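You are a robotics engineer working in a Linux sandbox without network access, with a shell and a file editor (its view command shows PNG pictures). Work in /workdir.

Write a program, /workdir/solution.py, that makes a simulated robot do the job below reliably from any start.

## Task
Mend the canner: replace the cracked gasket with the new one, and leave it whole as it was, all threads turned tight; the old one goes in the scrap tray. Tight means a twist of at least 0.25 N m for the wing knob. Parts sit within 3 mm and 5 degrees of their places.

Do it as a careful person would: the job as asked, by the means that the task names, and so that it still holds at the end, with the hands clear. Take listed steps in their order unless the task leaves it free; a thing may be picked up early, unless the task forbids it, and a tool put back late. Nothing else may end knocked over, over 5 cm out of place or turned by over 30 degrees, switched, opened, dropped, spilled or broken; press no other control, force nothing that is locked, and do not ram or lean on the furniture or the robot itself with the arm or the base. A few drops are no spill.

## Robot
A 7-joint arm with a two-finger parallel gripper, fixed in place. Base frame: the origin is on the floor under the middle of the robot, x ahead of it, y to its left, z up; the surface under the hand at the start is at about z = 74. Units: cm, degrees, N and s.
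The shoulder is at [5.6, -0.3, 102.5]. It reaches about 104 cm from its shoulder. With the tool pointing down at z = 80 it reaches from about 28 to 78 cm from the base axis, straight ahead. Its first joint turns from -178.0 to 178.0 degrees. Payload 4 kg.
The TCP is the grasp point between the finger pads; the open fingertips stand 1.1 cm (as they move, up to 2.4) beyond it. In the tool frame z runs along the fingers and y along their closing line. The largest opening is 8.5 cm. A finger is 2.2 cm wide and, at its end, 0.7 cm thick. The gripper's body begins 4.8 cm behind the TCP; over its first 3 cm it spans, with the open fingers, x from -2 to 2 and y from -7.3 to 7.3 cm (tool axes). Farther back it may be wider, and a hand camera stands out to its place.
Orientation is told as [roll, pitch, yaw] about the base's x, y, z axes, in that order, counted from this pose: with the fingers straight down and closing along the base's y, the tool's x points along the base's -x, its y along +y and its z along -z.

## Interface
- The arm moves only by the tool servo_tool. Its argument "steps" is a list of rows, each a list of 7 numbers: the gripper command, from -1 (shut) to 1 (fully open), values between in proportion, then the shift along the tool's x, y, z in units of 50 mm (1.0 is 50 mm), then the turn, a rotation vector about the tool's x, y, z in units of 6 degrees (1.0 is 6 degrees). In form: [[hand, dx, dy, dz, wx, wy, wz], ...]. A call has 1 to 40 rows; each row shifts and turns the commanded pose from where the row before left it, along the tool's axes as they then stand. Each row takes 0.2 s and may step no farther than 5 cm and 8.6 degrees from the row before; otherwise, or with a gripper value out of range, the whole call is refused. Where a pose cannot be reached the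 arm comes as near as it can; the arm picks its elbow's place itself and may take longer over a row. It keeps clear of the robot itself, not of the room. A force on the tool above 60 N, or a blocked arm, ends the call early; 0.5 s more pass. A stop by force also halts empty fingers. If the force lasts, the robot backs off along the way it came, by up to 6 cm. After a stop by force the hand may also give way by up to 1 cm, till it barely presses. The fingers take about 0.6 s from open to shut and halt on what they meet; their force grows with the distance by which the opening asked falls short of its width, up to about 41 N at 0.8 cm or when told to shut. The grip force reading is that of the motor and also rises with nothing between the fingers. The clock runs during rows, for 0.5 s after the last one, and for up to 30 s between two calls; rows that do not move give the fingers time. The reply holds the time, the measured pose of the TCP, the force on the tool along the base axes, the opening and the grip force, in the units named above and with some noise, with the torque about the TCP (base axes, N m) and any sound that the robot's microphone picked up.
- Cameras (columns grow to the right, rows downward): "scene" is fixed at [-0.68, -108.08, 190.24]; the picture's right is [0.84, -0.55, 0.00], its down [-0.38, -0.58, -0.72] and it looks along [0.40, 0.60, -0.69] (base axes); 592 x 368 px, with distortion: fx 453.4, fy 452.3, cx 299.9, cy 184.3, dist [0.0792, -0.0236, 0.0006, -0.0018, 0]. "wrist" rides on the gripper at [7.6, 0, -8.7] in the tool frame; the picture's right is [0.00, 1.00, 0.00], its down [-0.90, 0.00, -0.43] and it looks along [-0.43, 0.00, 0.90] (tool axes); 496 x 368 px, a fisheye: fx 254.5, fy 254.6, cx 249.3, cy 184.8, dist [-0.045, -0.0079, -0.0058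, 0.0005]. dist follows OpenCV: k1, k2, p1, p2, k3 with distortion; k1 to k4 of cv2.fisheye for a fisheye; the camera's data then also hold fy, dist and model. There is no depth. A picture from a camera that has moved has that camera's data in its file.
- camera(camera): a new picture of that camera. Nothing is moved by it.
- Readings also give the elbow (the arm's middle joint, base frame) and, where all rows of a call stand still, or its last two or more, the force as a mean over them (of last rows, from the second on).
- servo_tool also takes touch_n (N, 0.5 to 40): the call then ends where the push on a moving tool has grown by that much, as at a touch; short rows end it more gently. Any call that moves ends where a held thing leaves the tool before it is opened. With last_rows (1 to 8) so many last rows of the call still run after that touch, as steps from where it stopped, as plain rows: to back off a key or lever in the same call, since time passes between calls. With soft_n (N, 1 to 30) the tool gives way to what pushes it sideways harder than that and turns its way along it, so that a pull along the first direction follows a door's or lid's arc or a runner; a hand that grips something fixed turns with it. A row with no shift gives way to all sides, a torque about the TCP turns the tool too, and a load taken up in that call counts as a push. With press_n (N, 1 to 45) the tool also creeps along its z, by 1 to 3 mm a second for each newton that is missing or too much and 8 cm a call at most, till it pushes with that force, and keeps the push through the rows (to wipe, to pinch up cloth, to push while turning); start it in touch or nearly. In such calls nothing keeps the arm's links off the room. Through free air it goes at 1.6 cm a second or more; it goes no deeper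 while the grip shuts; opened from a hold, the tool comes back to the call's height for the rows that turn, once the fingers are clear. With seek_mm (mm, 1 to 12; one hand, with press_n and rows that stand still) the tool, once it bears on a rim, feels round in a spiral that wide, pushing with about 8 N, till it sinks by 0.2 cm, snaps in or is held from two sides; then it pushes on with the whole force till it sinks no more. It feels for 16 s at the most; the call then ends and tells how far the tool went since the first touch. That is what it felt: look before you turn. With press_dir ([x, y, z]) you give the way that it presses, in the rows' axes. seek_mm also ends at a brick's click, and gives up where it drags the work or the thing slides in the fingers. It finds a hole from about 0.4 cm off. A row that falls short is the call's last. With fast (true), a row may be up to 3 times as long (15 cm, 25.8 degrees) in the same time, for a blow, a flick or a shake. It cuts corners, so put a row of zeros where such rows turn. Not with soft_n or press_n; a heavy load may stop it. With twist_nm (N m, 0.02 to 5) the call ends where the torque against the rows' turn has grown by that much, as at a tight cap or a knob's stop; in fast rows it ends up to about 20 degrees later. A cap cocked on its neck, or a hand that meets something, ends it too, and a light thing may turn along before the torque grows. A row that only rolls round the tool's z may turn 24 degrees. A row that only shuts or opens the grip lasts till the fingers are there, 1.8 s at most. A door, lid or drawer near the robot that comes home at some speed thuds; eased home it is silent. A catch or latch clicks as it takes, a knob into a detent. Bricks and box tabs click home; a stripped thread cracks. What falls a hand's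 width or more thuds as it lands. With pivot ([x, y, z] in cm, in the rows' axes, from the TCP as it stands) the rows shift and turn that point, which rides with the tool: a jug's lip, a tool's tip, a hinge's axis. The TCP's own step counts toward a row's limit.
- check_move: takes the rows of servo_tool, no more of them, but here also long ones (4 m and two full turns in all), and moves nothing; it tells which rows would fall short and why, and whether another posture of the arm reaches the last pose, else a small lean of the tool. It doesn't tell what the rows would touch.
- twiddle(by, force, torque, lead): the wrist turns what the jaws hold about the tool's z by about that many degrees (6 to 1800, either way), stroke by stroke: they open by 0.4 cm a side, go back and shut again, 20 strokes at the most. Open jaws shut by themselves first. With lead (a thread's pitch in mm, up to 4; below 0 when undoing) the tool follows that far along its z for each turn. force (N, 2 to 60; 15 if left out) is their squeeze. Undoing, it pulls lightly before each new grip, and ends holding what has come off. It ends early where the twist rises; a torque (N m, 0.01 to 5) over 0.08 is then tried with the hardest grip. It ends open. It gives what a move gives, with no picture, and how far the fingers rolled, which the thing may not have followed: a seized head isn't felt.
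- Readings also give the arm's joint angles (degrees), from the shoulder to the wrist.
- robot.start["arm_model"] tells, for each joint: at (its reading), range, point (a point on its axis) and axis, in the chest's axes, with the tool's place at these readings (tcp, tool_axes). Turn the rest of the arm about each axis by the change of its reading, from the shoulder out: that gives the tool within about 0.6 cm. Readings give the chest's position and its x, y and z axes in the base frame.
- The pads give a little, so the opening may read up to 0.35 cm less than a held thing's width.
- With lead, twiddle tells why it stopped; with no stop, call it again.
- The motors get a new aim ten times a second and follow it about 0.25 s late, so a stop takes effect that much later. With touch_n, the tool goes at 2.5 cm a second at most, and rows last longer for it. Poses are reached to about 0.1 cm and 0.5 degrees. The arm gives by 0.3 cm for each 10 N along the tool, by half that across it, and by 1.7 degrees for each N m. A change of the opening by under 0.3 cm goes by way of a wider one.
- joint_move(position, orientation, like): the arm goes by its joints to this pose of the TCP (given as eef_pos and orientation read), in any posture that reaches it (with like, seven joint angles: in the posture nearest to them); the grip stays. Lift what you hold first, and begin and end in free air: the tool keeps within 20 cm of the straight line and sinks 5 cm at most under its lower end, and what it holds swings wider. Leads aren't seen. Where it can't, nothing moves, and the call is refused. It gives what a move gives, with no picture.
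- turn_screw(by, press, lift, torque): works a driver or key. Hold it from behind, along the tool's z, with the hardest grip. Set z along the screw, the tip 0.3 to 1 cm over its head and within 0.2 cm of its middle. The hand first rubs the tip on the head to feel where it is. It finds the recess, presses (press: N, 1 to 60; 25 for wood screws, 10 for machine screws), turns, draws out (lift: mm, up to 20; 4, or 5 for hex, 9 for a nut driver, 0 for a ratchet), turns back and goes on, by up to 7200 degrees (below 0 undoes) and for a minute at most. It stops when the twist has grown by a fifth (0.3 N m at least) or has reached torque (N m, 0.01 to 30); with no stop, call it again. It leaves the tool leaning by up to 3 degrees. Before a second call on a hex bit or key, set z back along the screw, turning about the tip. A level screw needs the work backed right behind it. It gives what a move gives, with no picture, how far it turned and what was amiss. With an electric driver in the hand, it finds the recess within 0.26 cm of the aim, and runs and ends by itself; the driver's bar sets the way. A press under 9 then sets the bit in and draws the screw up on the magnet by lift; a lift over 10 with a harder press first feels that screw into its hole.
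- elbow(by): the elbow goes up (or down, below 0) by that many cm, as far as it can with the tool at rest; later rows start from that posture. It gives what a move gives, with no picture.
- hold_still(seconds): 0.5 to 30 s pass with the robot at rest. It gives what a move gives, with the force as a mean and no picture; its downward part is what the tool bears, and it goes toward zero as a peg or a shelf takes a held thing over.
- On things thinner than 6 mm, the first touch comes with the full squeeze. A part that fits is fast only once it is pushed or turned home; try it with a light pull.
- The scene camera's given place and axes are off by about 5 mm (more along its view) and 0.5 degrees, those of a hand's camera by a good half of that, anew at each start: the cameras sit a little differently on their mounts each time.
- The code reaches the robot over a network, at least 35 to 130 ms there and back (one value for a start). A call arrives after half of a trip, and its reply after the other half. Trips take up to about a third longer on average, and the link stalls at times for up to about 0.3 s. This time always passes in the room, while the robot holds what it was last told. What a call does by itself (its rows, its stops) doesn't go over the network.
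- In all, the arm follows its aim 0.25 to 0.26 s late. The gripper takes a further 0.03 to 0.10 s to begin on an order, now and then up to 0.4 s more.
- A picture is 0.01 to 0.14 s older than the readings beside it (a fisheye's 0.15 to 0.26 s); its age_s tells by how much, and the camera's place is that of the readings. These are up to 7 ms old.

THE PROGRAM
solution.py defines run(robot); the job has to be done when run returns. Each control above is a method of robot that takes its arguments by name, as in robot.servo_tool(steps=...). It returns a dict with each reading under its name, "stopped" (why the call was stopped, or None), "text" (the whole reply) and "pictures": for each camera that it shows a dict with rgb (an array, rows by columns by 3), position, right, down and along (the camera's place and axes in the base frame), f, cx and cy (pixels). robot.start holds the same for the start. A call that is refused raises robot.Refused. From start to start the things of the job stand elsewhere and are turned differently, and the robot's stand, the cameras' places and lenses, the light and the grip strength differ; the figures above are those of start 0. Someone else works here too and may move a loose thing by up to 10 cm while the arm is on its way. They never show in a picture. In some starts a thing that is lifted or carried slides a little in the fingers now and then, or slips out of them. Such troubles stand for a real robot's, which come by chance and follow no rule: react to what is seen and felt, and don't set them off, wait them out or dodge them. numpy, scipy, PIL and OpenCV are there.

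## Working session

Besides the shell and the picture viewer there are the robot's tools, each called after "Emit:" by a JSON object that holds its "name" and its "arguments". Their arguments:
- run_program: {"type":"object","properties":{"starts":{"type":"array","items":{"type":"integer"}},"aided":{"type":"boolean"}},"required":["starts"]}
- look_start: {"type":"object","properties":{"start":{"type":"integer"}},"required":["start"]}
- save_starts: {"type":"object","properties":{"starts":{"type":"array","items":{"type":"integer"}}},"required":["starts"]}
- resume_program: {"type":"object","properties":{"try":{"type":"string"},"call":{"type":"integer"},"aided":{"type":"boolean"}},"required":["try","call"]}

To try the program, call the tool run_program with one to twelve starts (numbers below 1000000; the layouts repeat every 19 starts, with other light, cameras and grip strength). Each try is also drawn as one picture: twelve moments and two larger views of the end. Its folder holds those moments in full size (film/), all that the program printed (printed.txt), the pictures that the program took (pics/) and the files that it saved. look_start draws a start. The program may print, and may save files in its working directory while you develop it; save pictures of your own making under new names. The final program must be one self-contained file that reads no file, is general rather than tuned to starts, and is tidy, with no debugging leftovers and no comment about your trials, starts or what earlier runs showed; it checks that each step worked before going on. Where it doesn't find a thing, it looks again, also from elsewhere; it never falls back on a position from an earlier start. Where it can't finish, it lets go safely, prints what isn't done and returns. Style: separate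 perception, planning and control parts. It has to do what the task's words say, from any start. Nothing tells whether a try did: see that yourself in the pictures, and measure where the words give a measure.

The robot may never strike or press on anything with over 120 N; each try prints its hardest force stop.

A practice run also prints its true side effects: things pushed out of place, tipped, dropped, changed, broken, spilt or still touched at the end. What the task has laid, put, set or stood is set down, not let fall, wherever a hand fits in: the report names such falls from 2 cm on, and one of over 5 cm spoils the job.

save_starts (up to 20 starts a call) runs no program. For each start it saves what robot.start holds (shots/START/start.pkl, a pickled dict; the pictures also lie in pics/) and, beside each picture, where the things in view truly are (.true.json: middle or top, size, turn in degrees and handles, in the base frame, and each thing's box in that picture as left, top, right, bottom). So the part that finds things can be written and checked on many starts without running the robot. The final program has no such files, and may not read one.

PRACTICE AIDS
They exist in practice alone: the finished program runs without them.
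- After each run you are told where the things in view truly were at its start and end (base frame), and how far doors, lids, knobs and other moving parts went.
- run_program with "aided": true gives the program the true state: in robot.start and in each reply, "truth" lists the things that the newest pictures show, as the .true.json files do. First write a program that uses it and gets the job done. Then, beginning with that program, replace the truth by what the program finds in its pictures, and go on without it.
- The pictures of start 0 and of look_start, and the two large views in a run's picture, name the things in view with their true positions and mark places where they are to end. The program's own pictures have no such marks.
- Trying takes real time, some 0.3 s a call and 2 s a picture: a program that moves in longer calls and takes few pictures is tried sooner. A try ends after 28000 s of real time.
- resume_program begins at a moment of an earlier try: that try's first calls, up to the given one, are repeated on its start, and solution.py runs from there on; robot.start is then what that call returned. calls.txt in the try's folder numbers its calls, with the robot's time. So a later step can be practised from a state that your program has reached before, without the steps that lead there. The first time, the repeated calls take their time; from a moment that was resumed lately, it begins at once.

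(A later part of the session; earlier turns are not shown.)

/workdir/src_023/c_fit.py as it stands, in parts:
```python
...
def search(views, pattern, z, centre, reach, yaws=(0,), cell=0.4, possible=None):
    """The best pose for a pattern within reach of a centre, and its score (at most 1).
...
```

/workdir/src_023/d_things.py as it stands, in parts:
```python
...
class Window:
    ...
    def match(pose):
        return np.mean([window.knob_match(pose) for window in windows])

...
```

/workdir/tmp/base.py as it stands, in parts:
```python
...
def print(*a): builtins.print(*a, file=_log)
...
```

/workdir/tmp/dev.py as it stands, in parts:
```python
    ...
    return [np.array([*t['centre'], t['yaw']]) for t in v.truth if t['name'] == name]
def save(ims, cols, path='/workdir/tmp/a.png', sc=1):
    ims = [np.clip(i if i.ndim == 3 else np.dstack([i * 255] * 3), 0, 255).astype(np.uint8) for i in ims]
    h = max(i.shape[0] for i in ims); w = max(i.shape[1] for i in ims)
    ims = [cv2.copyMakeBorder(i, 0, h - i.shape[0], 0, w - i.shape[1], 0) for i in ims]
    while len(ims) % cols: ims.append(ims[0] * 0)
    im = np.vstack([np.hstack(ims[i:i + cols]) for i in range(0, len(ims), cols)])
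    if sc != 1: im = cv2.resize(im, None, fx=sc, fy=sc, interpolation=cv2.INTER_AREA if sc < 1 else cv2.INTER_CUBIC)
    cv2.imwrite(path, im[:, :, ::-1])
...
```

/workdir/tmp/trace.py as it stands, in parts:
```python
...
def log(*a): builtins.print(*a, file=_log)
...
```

Emit:
{"name": "run_program", "arguments": {"starts": [62,63,64,65,66,67,68,76,77,78,79,80], "aided": true}}

```text
start 62: the program ran to its end; ended at 949 s after 407 calls; force stops 0; side effects: none; picture: runs/024_start62/film.png
truly, at the start (base frame, cm): canner pot middle [64.1, 2.0, 82.3], turned -87.0 degrees; gasket middle [36.5, 12.2, 74.6], turned -88.0 degrees; canner lid middle [64.2, 2.0, 92.9], turned -87.0 degrees; wing knob middle [76.0, 2.6, 91.0], turned -87.0 degrees; wing knob middle [55.4, 13.2, 91.0], turned -87.0 degrees; wing knob middle [56.5, -10.0, 91.0], turned -87.0 degrees; cracked gasket middle [62.6, 1.9, 88.1], turned -87.0 degrees; canner scrap top [42.7, -54.1, 74.4], turned -113.0 degrees
truly, at the end (base frame, cm): canner pot middle [57.5, -4.8, 82.3], turned -87.0 degrees; gasket middle [55.8, -4.9, 88.2], turned -105.0 degrees; canner lid middle [57.5, -4.8, 93.0], turned -87.0 degrees; wing knob middle [66.1, -27.1, 75.4], turned -66.0 degrees; wing knob middle [38.1, 31.0, 75.4], turned 23.0 degrees; wing knob middle [48.0, -28.9, 75.4], turned -112.0 degrees; cracked gasket middle [42.4, -53.8, 75.0], turned -67.0 degrees; canner scrap top [42.7, -54.1, 74.4], turned -113.0 degrees
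The gasket is replaced, the knobs are tight and the canner is back in its place.

start 63: the program ran to its end; ended at 973 s after 438 calls; force stops 0; side effects: none; picture: runs/024_start63/film.png
truly, at the start (base frame, cm): canner pot middle [72.5, 12.9, 82.3], turned -102.0 degrees; gasket middle [40.6, 12.7, 74.6], turned -180.0 degrees; canner lid middle [72.5, 12.9, 92.9], turned -102.0 degrees; wing knob middle [84.1, 10.3, 91.0], turned -102.0 degrees; wing knob middle [67.0, 26.0, 91.0], turned -102.0 degrees; wing knob middle [62.0, 3.3, 91.0], turned -102.0 degrees; cracked gasket middle [71.0, 13.2, 88.1], turned -102.0 degrees; canner scrap top [41.5, -34.6, 74.4], turned -88.0 degrees
truly, at the end (base frame, cm): canner pot middle [45.6, 38.5, 82.3], turned -102.0 degrees; gasket middle [42.4, 29.5, 84.2], turned -180.0 degrees; canner lid middle [64.4, 13.4, 78.2], turned -102.0 degrees; wing knob middle [64.2, 29.0, 75.4], turned 113.0 degrees; wing knob middle [27.8, 53.3, 75.4], turned -67.0 degrees; wing knob middle [37.0, -5.7, 75.4], turned 158.0 degrees; cracked gasket middle [41.7, -34.8, 75.0], turned 164.0 degrees; canner scrap top [41.5, -34.6, 74.4], turned -88.0 degrees
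Stopped: the new gasket can't be found. Not done: lay the new gasket on the pot; put the lid back on.

start 64: the program ran to its end; ended at 859 s after 380 calls; force stops 0; side effects: canner old gasket was dropped, not set down; picture: runs/024_start64/film.png
truly, at the start (base frame, cm): canner pot middle [75.7, -0.7, 82.3], turned -78.0 degrees; gasket middle [39.8, 18.6, 74.6], turned 141.0 degrees; canner lid middle [75.8, -0.7, 92.9], turned -78.0 degrees; wing knob middle [87.3, 1.8, 91.0], turned -78.0 degrees; wing knob middle [65.2, 8.9, 91.0], turned -78.0 degrees; wing knob middle [70.2, -13.8, 91.0], turned -78.0 degrees; cracked gasket middle [74.3, -1.1, 88.1], turned -78.0 degrees; canner scrap top [49.2, -48.2, 74.4], turned -85.0 degrees
truly, at the end (base frame, cm): canner pot middle [61.0, 2.2, 82.3], turned -37.0 degrees; gasket middle [39.8, 18.6, 74.6], turned 141.0 degrees; canner lid middle [41.2, -17.4, 78.2], turned -7.0 degrees; wing knob middle [62.0, 23.1, 75.4], turned 68.0 degrees; wing knob middle [54.1, 31.1, 75.4], turned -22.0 degrees; wing knob middle [59.6, -21.5, 75.4], turned -96.0 degrees; cracked gasket middle [53.7, -25.3, 78.9], turned -55.0 degrees; canner scrap top [49.2, -48.2, 74.4], turned -85.0 degrees
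Stopped: the old gasket can't be found. Not done: put the old gasket in the scrap tray; lay the new gasket on the pot; put the lid back on.

start 65: the program ran to its end; ended at 778 s after 322 calls; force stops 0; side effects: none; picture: runs/024_start65/film.png
truly, at the start (base frame, cm): canner pot middle [70.5, -3.0, 82.3], turned -110.0 degrees; gasket middle [37.5, 12.1, 74.6], turned 176.0 degrees; canner lid middle [70.6, -3.0, 92.9], turned -110.0 degrees; wing knob middle [81.7, -7.1, 91.0], turned -110.0 degrees; wing knob middle [66.9, 10.8, 91.0], turned -110.0 degrees; wing knob middle [58.8, -11.0, 91.0], turned -110.0 degrees; cracked gasket middle [69.1, -2.4, 88.1], turned -110.0 degrees; canner scrap top [38.5, -51.5, 74.4], turned -91.0 degrees
truly, at the end (base frame, cm): canner pot middle [55.3, -9.4, 82.3], turned -111.0 degrees; gasket middle [37.5, 12.1, 74.6], turned 176.0 degrees; canner lid middle [66.5, 19.5, 78.2], turned -111.0 degrees; wing knob middle [38.1, -29.2, 75.4], turned -112.0 degrees; wing knob middle [46.1, 29.1, 75.4], turned -157.0 degrees; wing knob middle [48.1, -31.1, 75.4], turned -113.0 degrees; cracked gasket middle [39.2, -49.2, 75.9], turned -177.0 degrees; canner scrap top [38.7, -51.7, 74.4], turned -91.0 degrees; scrap tray middle [38.7, -51.7, 75.1], turned -91.0 degrees; leaflet middle [74.1, -50.1, 87.3], turned -70.0 degrees
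Stopped: the old gasket can't be laid in the tray. Not done: put the old gasket in the scrap tray; lay the new gasket on the pot; put the lid back on.

start 66: the program ran to its end; ended at 843 s after 380 calls; force stops 0; side effects: canner old gasket was dropped, not set down; picture: runs/024_start66/film.png
truly, at the start (base frame, cm): canner pot middle [74.4, 1.9, 82.3], turned -91.0 degrees; gasket middle [42.4, 13.5, 74.6], turned -117.0 degrees; canner lid middle [74.4, 1.9, 92.9], turned -91.0 degrees; wing knob middle [86.3, 1.7, 91.0], turned -91.0 degrees; wing knob middle [66.4, 13.6, 91.0], turned -91.0 degrees; wing knob middle [66.0, -9.6, 91.0], turned -91.0 degrees; cracked gasket middle [72.9, 1.9, 88.1], turned -91.0 degrees; canner scrap top [49.0, -46.4, 74.4], turned -97.0 degrees
truly, at the end (base frame, cm): canner pot middle [57.5, -8.4, 82.3], turned -71.0 degrees; gasket middle [42.4, 13.5, 74.6], turned -117.0 degrees; canner lid middle [51.7, 43.8, 78.2], turned -71.0 degrees; wing knob middle [68.1, 9.1, 75.4], turned 23.0 degrees; wing knob middle [61.8, 17.0, 75.4], turned -23.0 degrees; wing knob middle [38.1, -23.0, 75.4], turned -112.0 degrees; cracked gasket middle [54.0, -18.9, 84.0], turned -60.0 degrees; canner scrap top [49.0, -46.4, 74.4], turned -97.0 degrees
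Stopped: the old gasket can't be found. Not done: put the old gasket in the scrap tray; lay the new gasket on the pot; put the lid back on.

start 67: the program ran to its end; ended at 932 s after 397 calls; force stops 0; side effects: canner old gasket was dropped, not set down; picture: runs/024_start67/film.png
truly, at the start (base frame, cm): canner pot middle [70.2, -1.8, 82.3], turned -60.0 degrees; gasket middle [41.2, 33.1, 74.6], turned -163.0 degrees; canner lid middle [70.2, -1.7, 92.9], turned -60.0 degrees; wing knob middle [80.5, 4.2, 91.0], turned -60.0 degrees; wing knob middle [57.3, 4.2, 91.0], turned -60.0 degrees; wing knob middle [68.9, -15.9, 91.0], turned -60.0 degrees; cracked gasket middle [68.9, -2.5, 88.1], turned -60.0 degrees; canner scrap top [40.6, -41.0, 74.4], turned -97.0 degrees
truly, at the end (base frame, cm): canner pot middle [55.4, -10.6, 82.3], turned -80.0 degrees; gasket middle [54.0, -10.7, 88.1], turned 146.0 degrees; canner lid middle [55.5, -10.6, 92.9], turned -80.0 degrees; wing knob middle [44.0, 13.1, 75.4], turned 67.0 degrees; wing knob middle [34.2, 13.1, 75.4], turned -22.0 degrees; wing knob middle [32.0, -19.4, 75.4], turned -111.0 degrees; cracked gasket middle [39.7, -41.4, 75.0], turned -82.0 degrees; canner scrap top [40.6, -41.0, 74.4], turned -97.0 degrees
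The gasket is replaced, the knobs are tight and the canner is back in its place.

start 68: the program ran to its end; ended at 884 s after 351 calls; force stops 0; side effects: canner old gasket was dropped, not set down; picture: runs/024_start68/film.png
truly, at the start (base frame, cm): canner pot middle [71.1, -1.3, 82.3], turned -92.0 degrees; gasket middle [39.2, 25.1, 74.6], turned 52.0 degrees; canner lid middle [71.1, -1.3, 92.9], turned -92.0 degrees; wing knob middle [83.0, -1.7, 91.0], turned -92.0 degrees; wing knob middle [63.3, 10.6, 91.0], turned -92.0 degrees; wing knob middle [62.5, -12.6, 91.0], turned -92.0 degrees; cracked gasket middle [69.6, -1.2, 88.1], turned -92.0 degrees; canner scrap top [47.3, -43.0, 74.4], turned -111.0 degrees
truly, at the end (base frame, cm): canner pot middle [55.6, -11.0, 82.3], turned -92.0 degrees; gasket middle [39.2, 25.1, 74.6], turned 52.0 degrees; canner lid middle [66.3, 16.3, 78.2], turned -122.0 degrees; wing knob middle [36.1, 7.2, 75.4], turned 68.0 degrees; wing knob middle [55.7, 35.0, 75.4], turned -180.0 degrees; wing knob middle [31.9, -23.1, 75.4], turned -113.0 degrees; cracked gasket middle [49.6, -29.1, 82.1], turned -86.0 degrees; canner scrap top [47.2, -43.0, 74.4], turned -111.0 degrees; scrap tray middle [47.2, -43.0, 75.1], turned -111.0 degrees; leaflet middle [76.7, -49.7, 87.3], turned -89.0 degrees
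Stopped: the hand can't get at the old gasket. Not done: put the old gasket in the scrap tray; lay the new gasket on the pot; put the lid back on.

start 76: the program ran to its end; ended at 980 s after 416 calls; force stops 0; side effects: canner old gasket was dropped, not set down; picture: runs/024_start76/film.png
truly, at the start (base frame, cm): canner pot middle [75.1, -3.7, 82.3], turned -66.0 degrees; gasket middle [41.5, 3.2, 74.6], turned -163.0 degrees; canner lid middle [75.1, -3.7, 92.9], turned -66.0 degrees; wing knob middle [85.9, 1.2, 91.0], turned -66.0 degrees; wing knob middle [62.8, 3.5, 91.0], turned -66.0 degrees; wing knob middle [72.4, -17.7, 91.0], turned -66.0 degrees; cracked gasket middle [73.7, -4.3, 88.1], turned -66.0 degrees; canner scrap top [42.6, -47.9, 74.4], turned -90.0 degrees
truly, at the end (base frame, cm): canner pot middle [41.5, 32.0, 82.3], turned -66.0 degrees; gasket middle [40.5, 16.2, 82.6], turned -172.0 degrees; canner lid middle [67.2, 15.5, 78.2], turned -66.0 degrees; wing knob middle [62.0, 33.0, 75.4], turned -23.0 degrees; wing knob middle [58.1, -7.1, 75.4], turned 157.0 degrees; wing knob middle [38.0, -15.0, 75.4], turned -23.0 degrees; cracked gasket middle [42.5, -48.6, 75.0], turned -167.0 degrees; canner scrap top [42.6, -47.9, 74.4], turned -90.0 degrees
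Stopped: the new gasket can't be found. Not done: lay the new gasket on the pot; put the lid back on.

start 77: the program ran to its end; ended at 1054 s after 438 calls; force stops 0; side effects: none; picture: runs/024_start77/film.png
truly, at the start (base frame, cm): canner pot middle [72.4, -10.1, 82.3], turned -85.0 degrees; gasket middle [41.1, 3.5, 74.6], turned -108.0 degrees; canner lid middle [72.5, -10.1, 92.9], turned -85.0 degrees; wing knob middle [84.3, -9.0, 91.0], turned -85.0 degrees; wing knob middle [63.2, 0.7, 91.0], turned -85.0 degrees; wing knob middle [65.3, -22.4, 91.0], turned -85.0 degrees; cracked gasket middle [70.9, -10.2, 88.1], turned -85.0 degrees; canner scrap top [40.9, -54.2, 74.4], turned -87.0 degrees
truly, at the end (base frame, cm): canner pot middle [55.6, -16.7, 82.3], turned -85.0 degrees; gasket middle [54.0, -16.9, 88.1], turned -124.0 degrees; canner lid middle [57.0, -13.3, 94.6], turned -85.0 degrees; wing knob middle [69.9, -5.0, 75.4], turned 23.0 degrees; wing knob middle [34.0, -29.2, 75.4], turned -157.0 degrees; wing knob middle [40.0, -35.0, 75.4], turned -157.0 degrees; cracked gasket middle [41.7, -54.0, 75.0], turned -104.0 degrees; canner scrap top [40.9, -54.2, 74.4], turned -87.0 degrees
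Stopped: the pot can't be found. Not done: put the lid back on.

start 78: the program ran to its end; ended at 788 s after 322 calls; force stops 0; side effects: canner old gasket was dropped, not set down; picture: runs/024_start78/film.png
truly, at the start (base frame, cm): canner pot middle [70.8, 17.1, 82.3], turned -95.0 degrees; gasket middle [40.8, 4.2, 74.6], turned -174.0 degrees; canner lid middle [70.9, 17.1, 92.9], turned -95.0 degrees; wing knob middle [82.7, 16.1, 91.0], turned -95.0 degrees; wing knob middle [63.6, 29.3, 91.0], turned -95.0 degrees; wing knob middle [61.7, 6.2, 91.0], turned -95.0 degrees; cracked gasket middle [69.3, 17.2, 88.1], turned -95.0 degrees; canner scrap top [39.6, -43.3, 74.4], turned -88.0 degrees
truly, at the end (base frame, cm): canner pot middle [51.5, 28.8, 82.3], turned -95.0 degrees; gasket middle [40.8, 4.2, 74.6], turned -174.0 degrees; canner lid middle [68.5, 0.9, 78.2], turned -95.0 degrees; wing knob middle [34.0, 49.0, 75.4], turned -67.0 degrees; wing knob middle [31.9, 39.0, 75.4], turned -67.0 degrees; wing knob middle [48.1, -12.9, 75.4], turned 158.0 degrees; cracked gasket middle [49.7, 27.3, 88.4], turned -95.0 degrees; canner scrap top [39.6, -43.3, 74.4], turned -88.0 degrees
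Stopped: the old gasket can't be laid in the tray. Not done: put the old gasket in the scrap tray; lay the new gasket on the pot; put the lid back on.

start 79: the program ran to its end; ended at 945 s after 427 calls; force stops 0; side effects: canner old gasket was dropped, not set down; picture: runs/024_start79/film.png
truly, at the start (base frame, cm): canner pot middle [73.6, -0.1, 82.3], turned -38.0 degrees; gasket middle [38.9, 17.0, 74.6], turned -97.0 degrees; canner lid middle [73.6, -0.1, 92.9], turned -38.0 degrees; wing knob middle [81.0, 9.2, 91.0], turned -38.0 degrees; wing knob middle [59.4, 0.7, 91.0], turned -38.0 degrees; wing knob middle [77.6, -13.7, 91.0], turned -38.0 degrees; cracked gasket middle [72.7, -1.3, 88.1], turned -38.0 degrees; canner scrap top [39.6, -51.9, 74.4], turned -97.0 degrees
truly, at the end (base frame, cm): canner pot middle [61.0, 0.1, 82.3], turned -38.0 degrees; gasket middle [49.9, 4.7, 83.5], turned -112.0 degrees; canner lid middle [37.3, -14.3, 78.2], turned -8.0 degrees; wing knob middle [64.0, 21.1, 75.4], turned 68.0 degrees; wing knob middle [56.2, -25.0, 75.4], turned -22.0 degrees; wing knob middle [66.1, -25.0, 75.4], turned 23.0 degrees; cracked gasket middle [39.3, -52.4, 75.0], turned -90.0 degrees; canner scrap top [39.6, -51.9, 74.4], turned -97.0 degrees
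Stopped: the new gasket can't be found. Not done: lay the new gasket on the pot; put the lid back on.

start 80: the program ran to its end; ended at 841 s after 375 calls; force stops 0; side effects: canner old gasket was dropped, not set down; picture: runs/024_start80/film.png
truly, at the start (base frame, cm): canner pot middle [73.5, 13.4, 82.3], turned -52.0 degrees; gasket middle [39.9, 34.8, 74.6], turned 95.0 degrees; canner lid middle [73.5, 13.4, 92.9], turned -52.0 degrees; wing knob middle [82.9, 20.7, 91.0], turned -52.0 degrees; wing knob middle [59.9, 17.4, 91.0], turned -52.0 degrees; wing knob middle [74.3, -0.8, 91.0], turned -52.0 degrees; cracked gasket middle [72.3, 12.4, 88.1], turned -52.0 degrees; canner scrap top [41.4, -38.8, 74.4], turned -86.0 degrees
truly, at the end (base frame, cm): canner pot middle [58.9, 12.1, 82.3], turned -31.0 degrees; gasket middle [39.9, 34.8, 74.6], turned 95.0 degrees; canner lid middle [38.2, -6.5, 78.2], turned -1.0 degrees; wing knob middle [60.0, 34.9, 75.4], turned 68.0 degrees; wing knob middle [32.1, 17.0, 75.4], turned 68.0 degrees; wing knob middle [57.5, -11.2, 75.0], turned -82.0 degrees; cracked gasket middle [49.7, -13.8, 78.3], turned -60.0 degrees; canner scrap top [41.4, -38.8, 74.4], turned -87.0 degrees
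Stopped: the old gasket can't be found. Not done: put the old gasket in the scrap tray; lay the new gasket on the pot; put the lid back on.
```

```bash
cd /workdir; cat > tmp/t57.py <<'E'
import glob, re, sys
for f in sorted(glob.glob(f'/workdir/runs/{sys.argv[1]}_*/log.txt')):
    print('==', f.split('/')[-2]); L = [l.strip() for l in open(f)]
    for i, l in enumerate(L):
        if l.startswith('DROPPED') or l.startswith('! lift: Dropped') or l.startswith('! bring: Dropped') and not any(x.startswith('DROPPED') for x in L[i-4:i]):
            key = 'old' if 'old' in l else 'gask' if 'new' in l else 'lid'
            t = next((re.search(key + r'\([^)]*\)', x).group(0) for x in L[i:] if x.startswith('TRUE') and re.search(key + r'\([^)]*\)', x)), None)
            p = next((re.search(r'pot\([^)]*\)', x).group(0) for x in L[i:] if x.startswith('TRUE') and 'pot(' in x), None)
            v = next((x.split()[1] for x in L[i:] if re.match(r'#\d+ v\d', x)), None)
            print('  ', l[:70], '->', t, p, v)
        if l.startswith('END'): print('  ', l[:120])
E
python3 tmp/t57.py 024
```

```text
== 024_start62
   DROPPED old gasket [ 42.36 -54.17  81.36 -67.32   0.2    0.03] -> old(42.4,-53.8,74.4,-67) pot(56.0,-4.9,74.0,-87) v46
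   DROPPED new gasket [34.26 12.19 86.23 -0.1   0.19  0.07] -> gask(34.1,12.8,74.0,-89) pot(56.0,-4.9,74.0,-87) v51
   DROPPED new gasket [ 55.86  -4.89  94.15 -20.4   -0.04  -0.2 ] -> gask(56.2,-4.6,87.4,-108,T1) pot(56.0,-4.9,74.0,-87) v54
   DROPPED lid [ 56.32  -0.57  96.   -86.96   0.1    0.01] -> lid(56.3,-1.0,87.9,-88,T5) pot(56.0,-4.9,74.0,-87) v65
   END left [] t 949.1 calls 407 pics 73
== 024_start63
   DROPPED lid [  62.66   13.6    95.64 -102.69   -0.02   -0.1 ] -> lid(62.9,13.7,73.6,-103,T3) pot(44.1,38.8,74.0,-102) v44
   DROPPED old gasket [  43.73   -3.95   95.   -151.04   -0.37   -0.17] -> old(43.2,-2.6,73.5,-154,T6) pot(44.1,38.8,74.0,-102) v49
   DROPPED old gasket [43.55 -2.59 79.81 -0.3  -0.1  -0.1 ] -> old(43.8,-2.8,73.5,-156,T6) pot(44.1,38.8,74.0,-102) v51
   DROPPED new gasket [42.14 29.45 94.98 13.1  -0.22  0.01] -> gask(42.4,29.5,70.8,-180,T63) pot(44.1,38.8,74.0,-102) v59
   END left ['lay the new gasket on the pot', 'put the lid back on'] t 972.6 calls 438 pics 100
== 024_start64
   DROPPED old gasket [ 54.25 -25.79  94.92 -53.43  -0.    -0.  ] -> old(53.7,-25.3,72.5,-55,T23) pot(60.1,1.0,74.0,-37) v46
   END left ['put the old gasket in the scrap tray', 'lay the new gasket on the pot', 'put the lid back on'] t 858.5 calls 
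== 024_start65
   DROPPED old gasket [  40.95  -44.41   94.81 -118.98   -0.05   -0.22] -> old(38.8,-43.0,73.8,-136,T7) pot(53.9,-8.9,74.0,-111) v46
   DROPPED old gasket [ 38.66 -50.    79.78 -41.2   -0.12  -0.08] -> old(39.0,-49.5,74.3,-177,T5) pot(53.9,-8.9,74.0,-111) v50
   END left ['put the old gasket in the scrap tray', 'lay the new gasket on the pot', 'put the lid back on'] t 778.5 calls 
== 024_start66
   DROPPED lid [ 49.75  42.99  91.74 -70.77  -0.13   0.06] -> lid(50.3,43.3,74.0,-71) pot(56.1,-8.9,74.0,-71) v43
   DROPPED old gasket [ 53.78 -23.    94.9  -78.37   0.08   0.05] -> old(54.0,-18.9,70.8,-60,T60) pot(56.1,-8.9,74.0,-71) v48
   END left ['put the old gasket in the scrap tray', 'lay the new gasket on the pot', 'put the lid back on'] t 843.2 calls 
== 024_start67
   DROPPED old gasket [ 40.65 -40.77  93.67 -80.32  -0.32   0.16] -> old(39.7,-41.4,74.4,-82) pot(53.9,-10.9,74.0,-80) v49
   DROPPED new gasket [41.14 33.23 94.95 -0.1   0.13  0.15] -> gask(40.5,33.9,74.0,-163) pot(53.9,-10.9,74.0,-80) v54
   DROPPED new gasket [ 53.83 -10.7   94.28 -50.3    0.1   -0.1 ] -> gask(53.7,-10.4,87.4,147,T1) pot(53.9,-10.9,74.0,-80) v57
   DROPPED lid [ 65.42  13.73  96.14 -51.72   0.12  -0.16] -> lid(65.7,13.9,74.0,-52) pot(53.9,-10.9,74.0,-80) v65
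   DROPPED lid [ 65.76  14.03  96.2  -51.76   0.     0.  ] -> lid(66.0,14.1,74.0,-52) pot(53.9,-10.9,74.0,-80) v68
   END left [] t 932.0 calls 397 pics 71
== 024_start68
   ! lift: Dropped -> lid(54.1,-10.9,88.7,-92) pot(54.2,-10.9,74.0,-92) v30
   DROPPED old gasket [ 49.91 -31.    94.77 -85.33   0.13  -0.27] -> old(49.6,-29.1,72.8,-86,T41) pot(54.1,-10.9,74.0,-92) v57
   END left ['put the old gasket in the scrap tray', 'lay the new gasket on the pot', 'put the lid back on'] t 883.5 calls 
== 024_start76
   DROPPED old gasket [ 39.5   32.75  93.89 -70.02   0.35   0.2 ] -> old(40.2,31.3,87.5,-66) pot(40.1,31.4,74.0,-66) v46
   DROPPED old gasket [  42.99  -47.92   88.66 -165.95   -0.22   -0.02] -> old(42.5,-48.6,74.4,-167) pot(40.1,31.4,74.0,-66) v48
   DROPPED new gasket [41.2   8.9  94.79  4.5  -0.05 -0.22] -> gask(40.5,16.2,72.5,-172,T47) pot(40.1,31.4,74.0,-66) v53
   END left ['lay the new gasket on the pot', 'put the lid back on'] t 979.8 calls 416 pics 87
== 024_start77
   DROPPED old gasket [  41.53  -54.39   81.91 -105.05   -0.41   -0.11] -> old(41.7,-54.0,74.4,-104) pot(54.1,-16.8,74.0,-85) v46
   DROPPED new gasket [37.2   6.52 86.17  0.1   0.15  0.16] -> gask(37.1,7.0,74.0,-108) pot(54.1,-16.8,74.0,-85) v51
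   DROPPED new gasket [ 54.3  -16.69  94.41 -19.9   -0.12  -0.08] -> gask(54.4,-16.4,87.5,-126,T1) pot(54.1,-16.8,74.0,-85) v54
   DROPPED lid [ 55.8  -12.72  96.12 -85.48   0.     0.  ] -> lid(55.5,-13.4,87.1,-85,T11) pot(54.1,-16.8,74.0,-85) v62
   END left ['put the lid back on'] t 1053.5 calls 438 pics 97
== 024_start78
   DROPPED lid [ 49.94  28.99  93.74 -94.89   0.01   0.1 ] -> lid(50.2,28.9,88.7,-95) pot(50.1,28.9,74.0,-95) v40
   DROPPED old gasket [ 49.42  27.85  95.15 -95.75   0.51   0.38] -> old(49.7,27.3,87.3,-95,T2) pot(50.0,28.9,74.0,-95) v47
   END left ['put the old gasket in the scrap tray', 'lay the new gasket on the pot', 'put the lid back on'] t 787.5 calls 
== 024_start79
   DROPPED old gasket [ 39.66 -52.02  88.96 -87.92  -0.49  -0.39] -> old(39.3,-52.4,74.4,-90) pot(60.1,-1.1,74.0,-38) v49
   DROPPED new gasket [39.82 16.17 94.85 -1.2  -0.25 -0.33] -> gask(39.2,16.8,74.0,-100) pot(60.1,-1.1,74.0,-38) v54
   DROPPED new gasket [ 46.31  10.36  94.87 -10.5   -0.08  -0.27] -> gask(49.9,4.7,72.1,-112,T55) pot(60.1,-1.1,74.0,-38) v57
   END left ['lay the new gasket on the pot', 'put the lid back on'] t 945.1 calls 427 pics 98
== 024_start80
   DROPPED old gasket [ 49.49 -15.32  94.97 -61.    -0.03  -0.2 ] -> old(49.7,-13.8,72.4,-60,T20) pot(58.1,10.8,74.0,-31) v46
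   END left ['put the old gasket in the scrap tray', 'lay the new gasket on the pot', 'put the lid back on'] t 840.6 calls 
```

```bash
cd /workdir && python3 - <<'E'
import cv2, numpy as np
ims=[]
for s in (63,64,65,66,68,76,77,78,79,80):
    im=cv2.imread(f'runs/024_start{s}/film.png'); a=im[600:1000,0:640].copy(); cv2.putText(a,str(s),(5,25),0,0.9,(0,255,255),2); ims.append(a)
import glob
print(sorted(glob.glob('runs/024_start63/film/*')))
ims=[]
for s in (63,64,65,66,68,76,77,78,79,80):
    f=sorted(glob.glob(f'runs/024_start{s}/film/*'))
    a=cv2.imread([x for x in f if 'wrist' not in x][-1]); h,w=a.shape[:2]; a=cv2.resize(a[int(h*0.2):int(h*0.95),int(w*0.1):int(w*0.65)],(480,400)); cv2.putText(a,str(s),(5,25),0,0.9,(0,255,255),2); ims.append(a)
ims+= [ims[0]*0]*2
cv2.imwrite('tmp/a.png',np.vstack([np.hstack(ims[i:i+4]) for i in (0,4,8)]))
E
```

```text
['runs/024_start63/film/00_0s.png', 'runs/024_start63/film/01_46s.png', 'runs/024_start63/film/02_83s.png', 'runs/024_start63/film/03_126s.png', 'runs/024_start63/film/04_166s.png', 'runs/024_start63/film/05_237s.png', 'runs/024_start63/film/06_302s.png', 'runs/024_start63/film/07_424s.png', 'runs/024_start63/film/08_530s.png', 'runs/024_start63/film/09_733s.png', 'runs/024_start63/film/10_867s.png', 'runs/024_start63/film/11_973s.png']
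```

View /workdir/tmp/a.png

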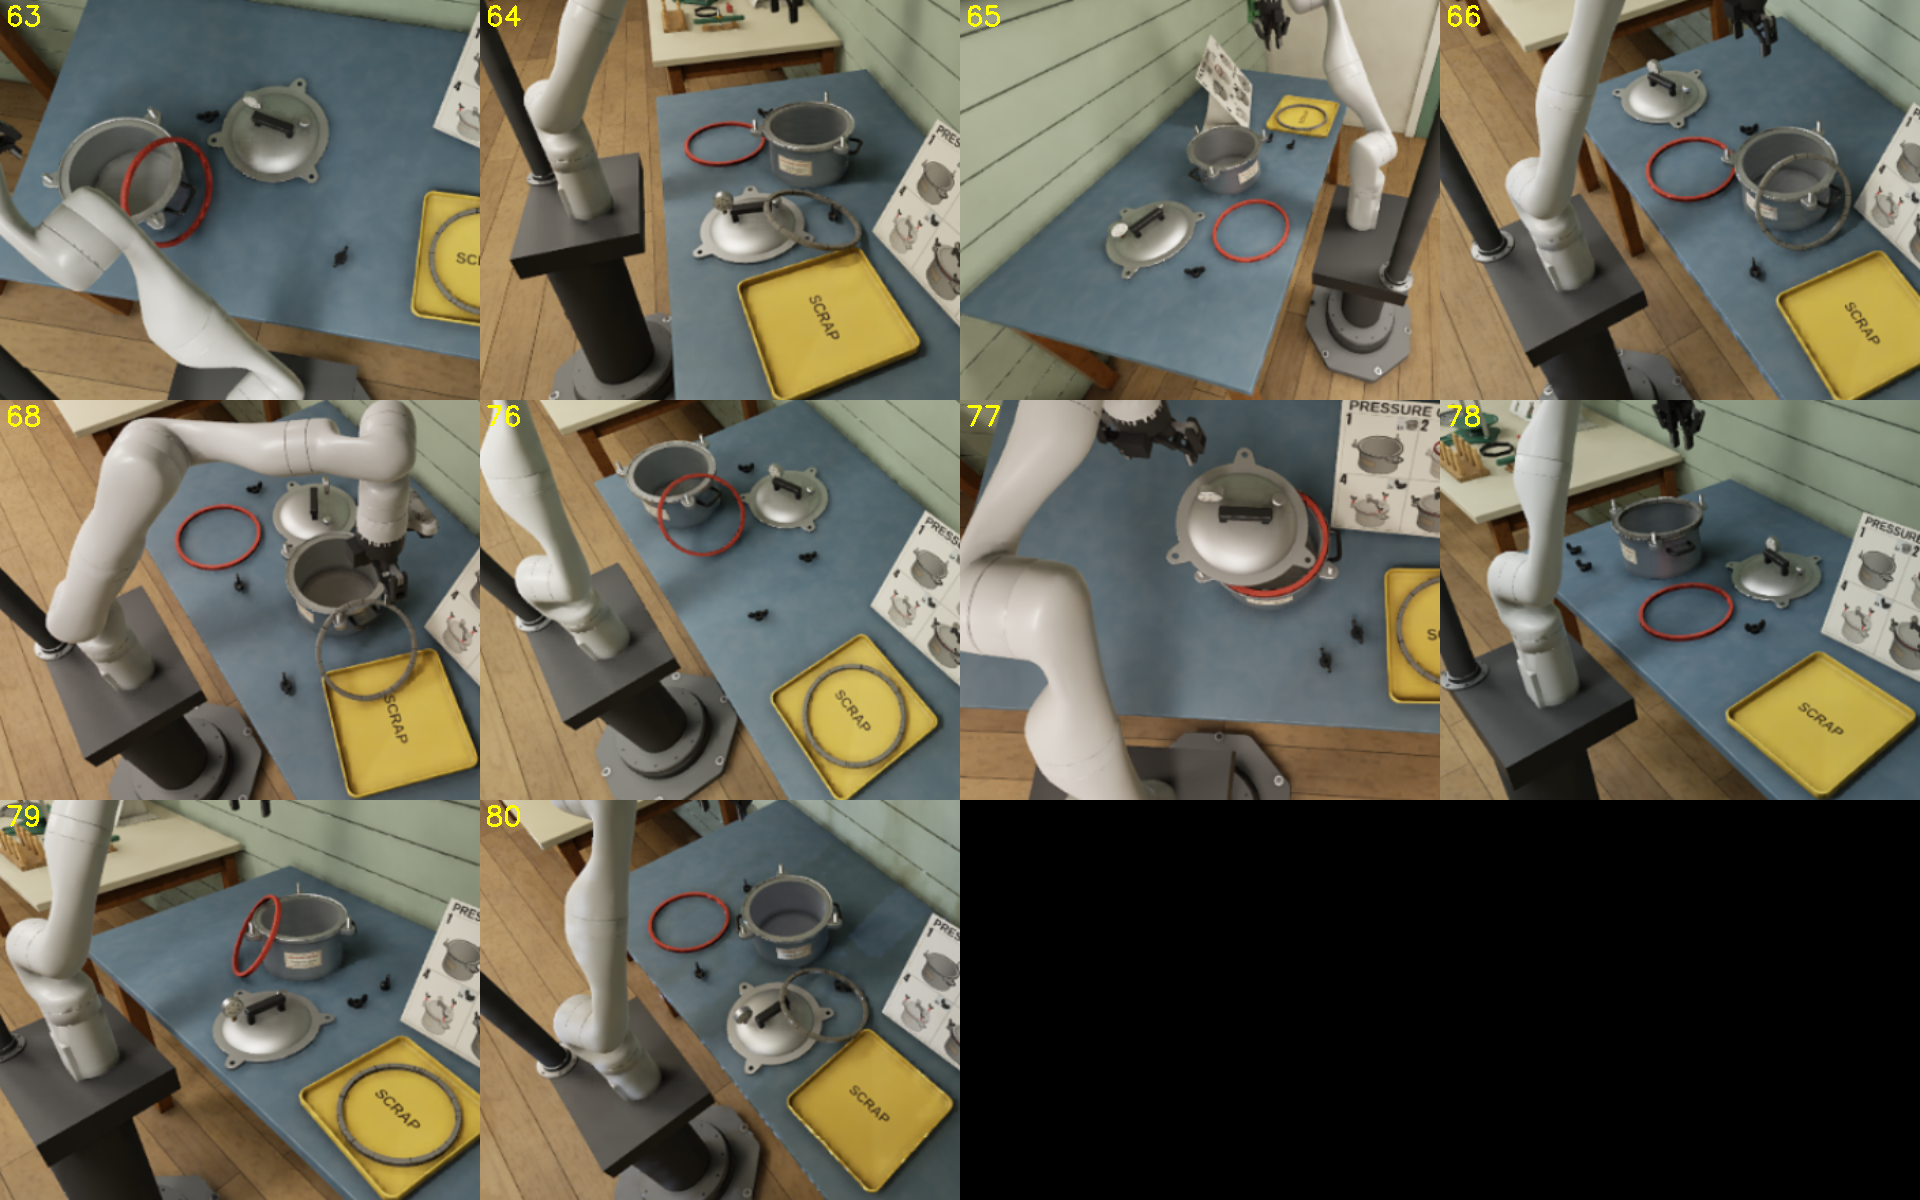

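```bash
cd /workdir && ls && wc -l src/*.py && cat build.sh && ls runs | tail -5
```

```text
build.sh
pics
runs
shots
solution.py
src
src_020
src_023
start0
tmp
  162 src/a_common.py
  131 src/b_view.py
  132 src/c_fit.py
  336 src/d_things.py
  341 src/e_plan.py
  147 src/e_right.py
  162 src/f_arm.py
  291 src/g_bench.py
  100 src/h_knobs.py
  251 src/i_job.py
 2053 total
#!/bin/bash
# build.sh [dev [extra file]]
cd /workdir
cat src/[a-z]_*.py > solution.py
if [ "$1" = dev ]; then cat tmp/trace.py >> solution.py; [ -n "$2" ] && cat "$2" >> solution.py; fi
python3 -c "import ast,sys; ast.parse(open('solution.py').read())" && wc -l solution.py
024_start76
024_start77
024_start78
024_start79
024_start80
```

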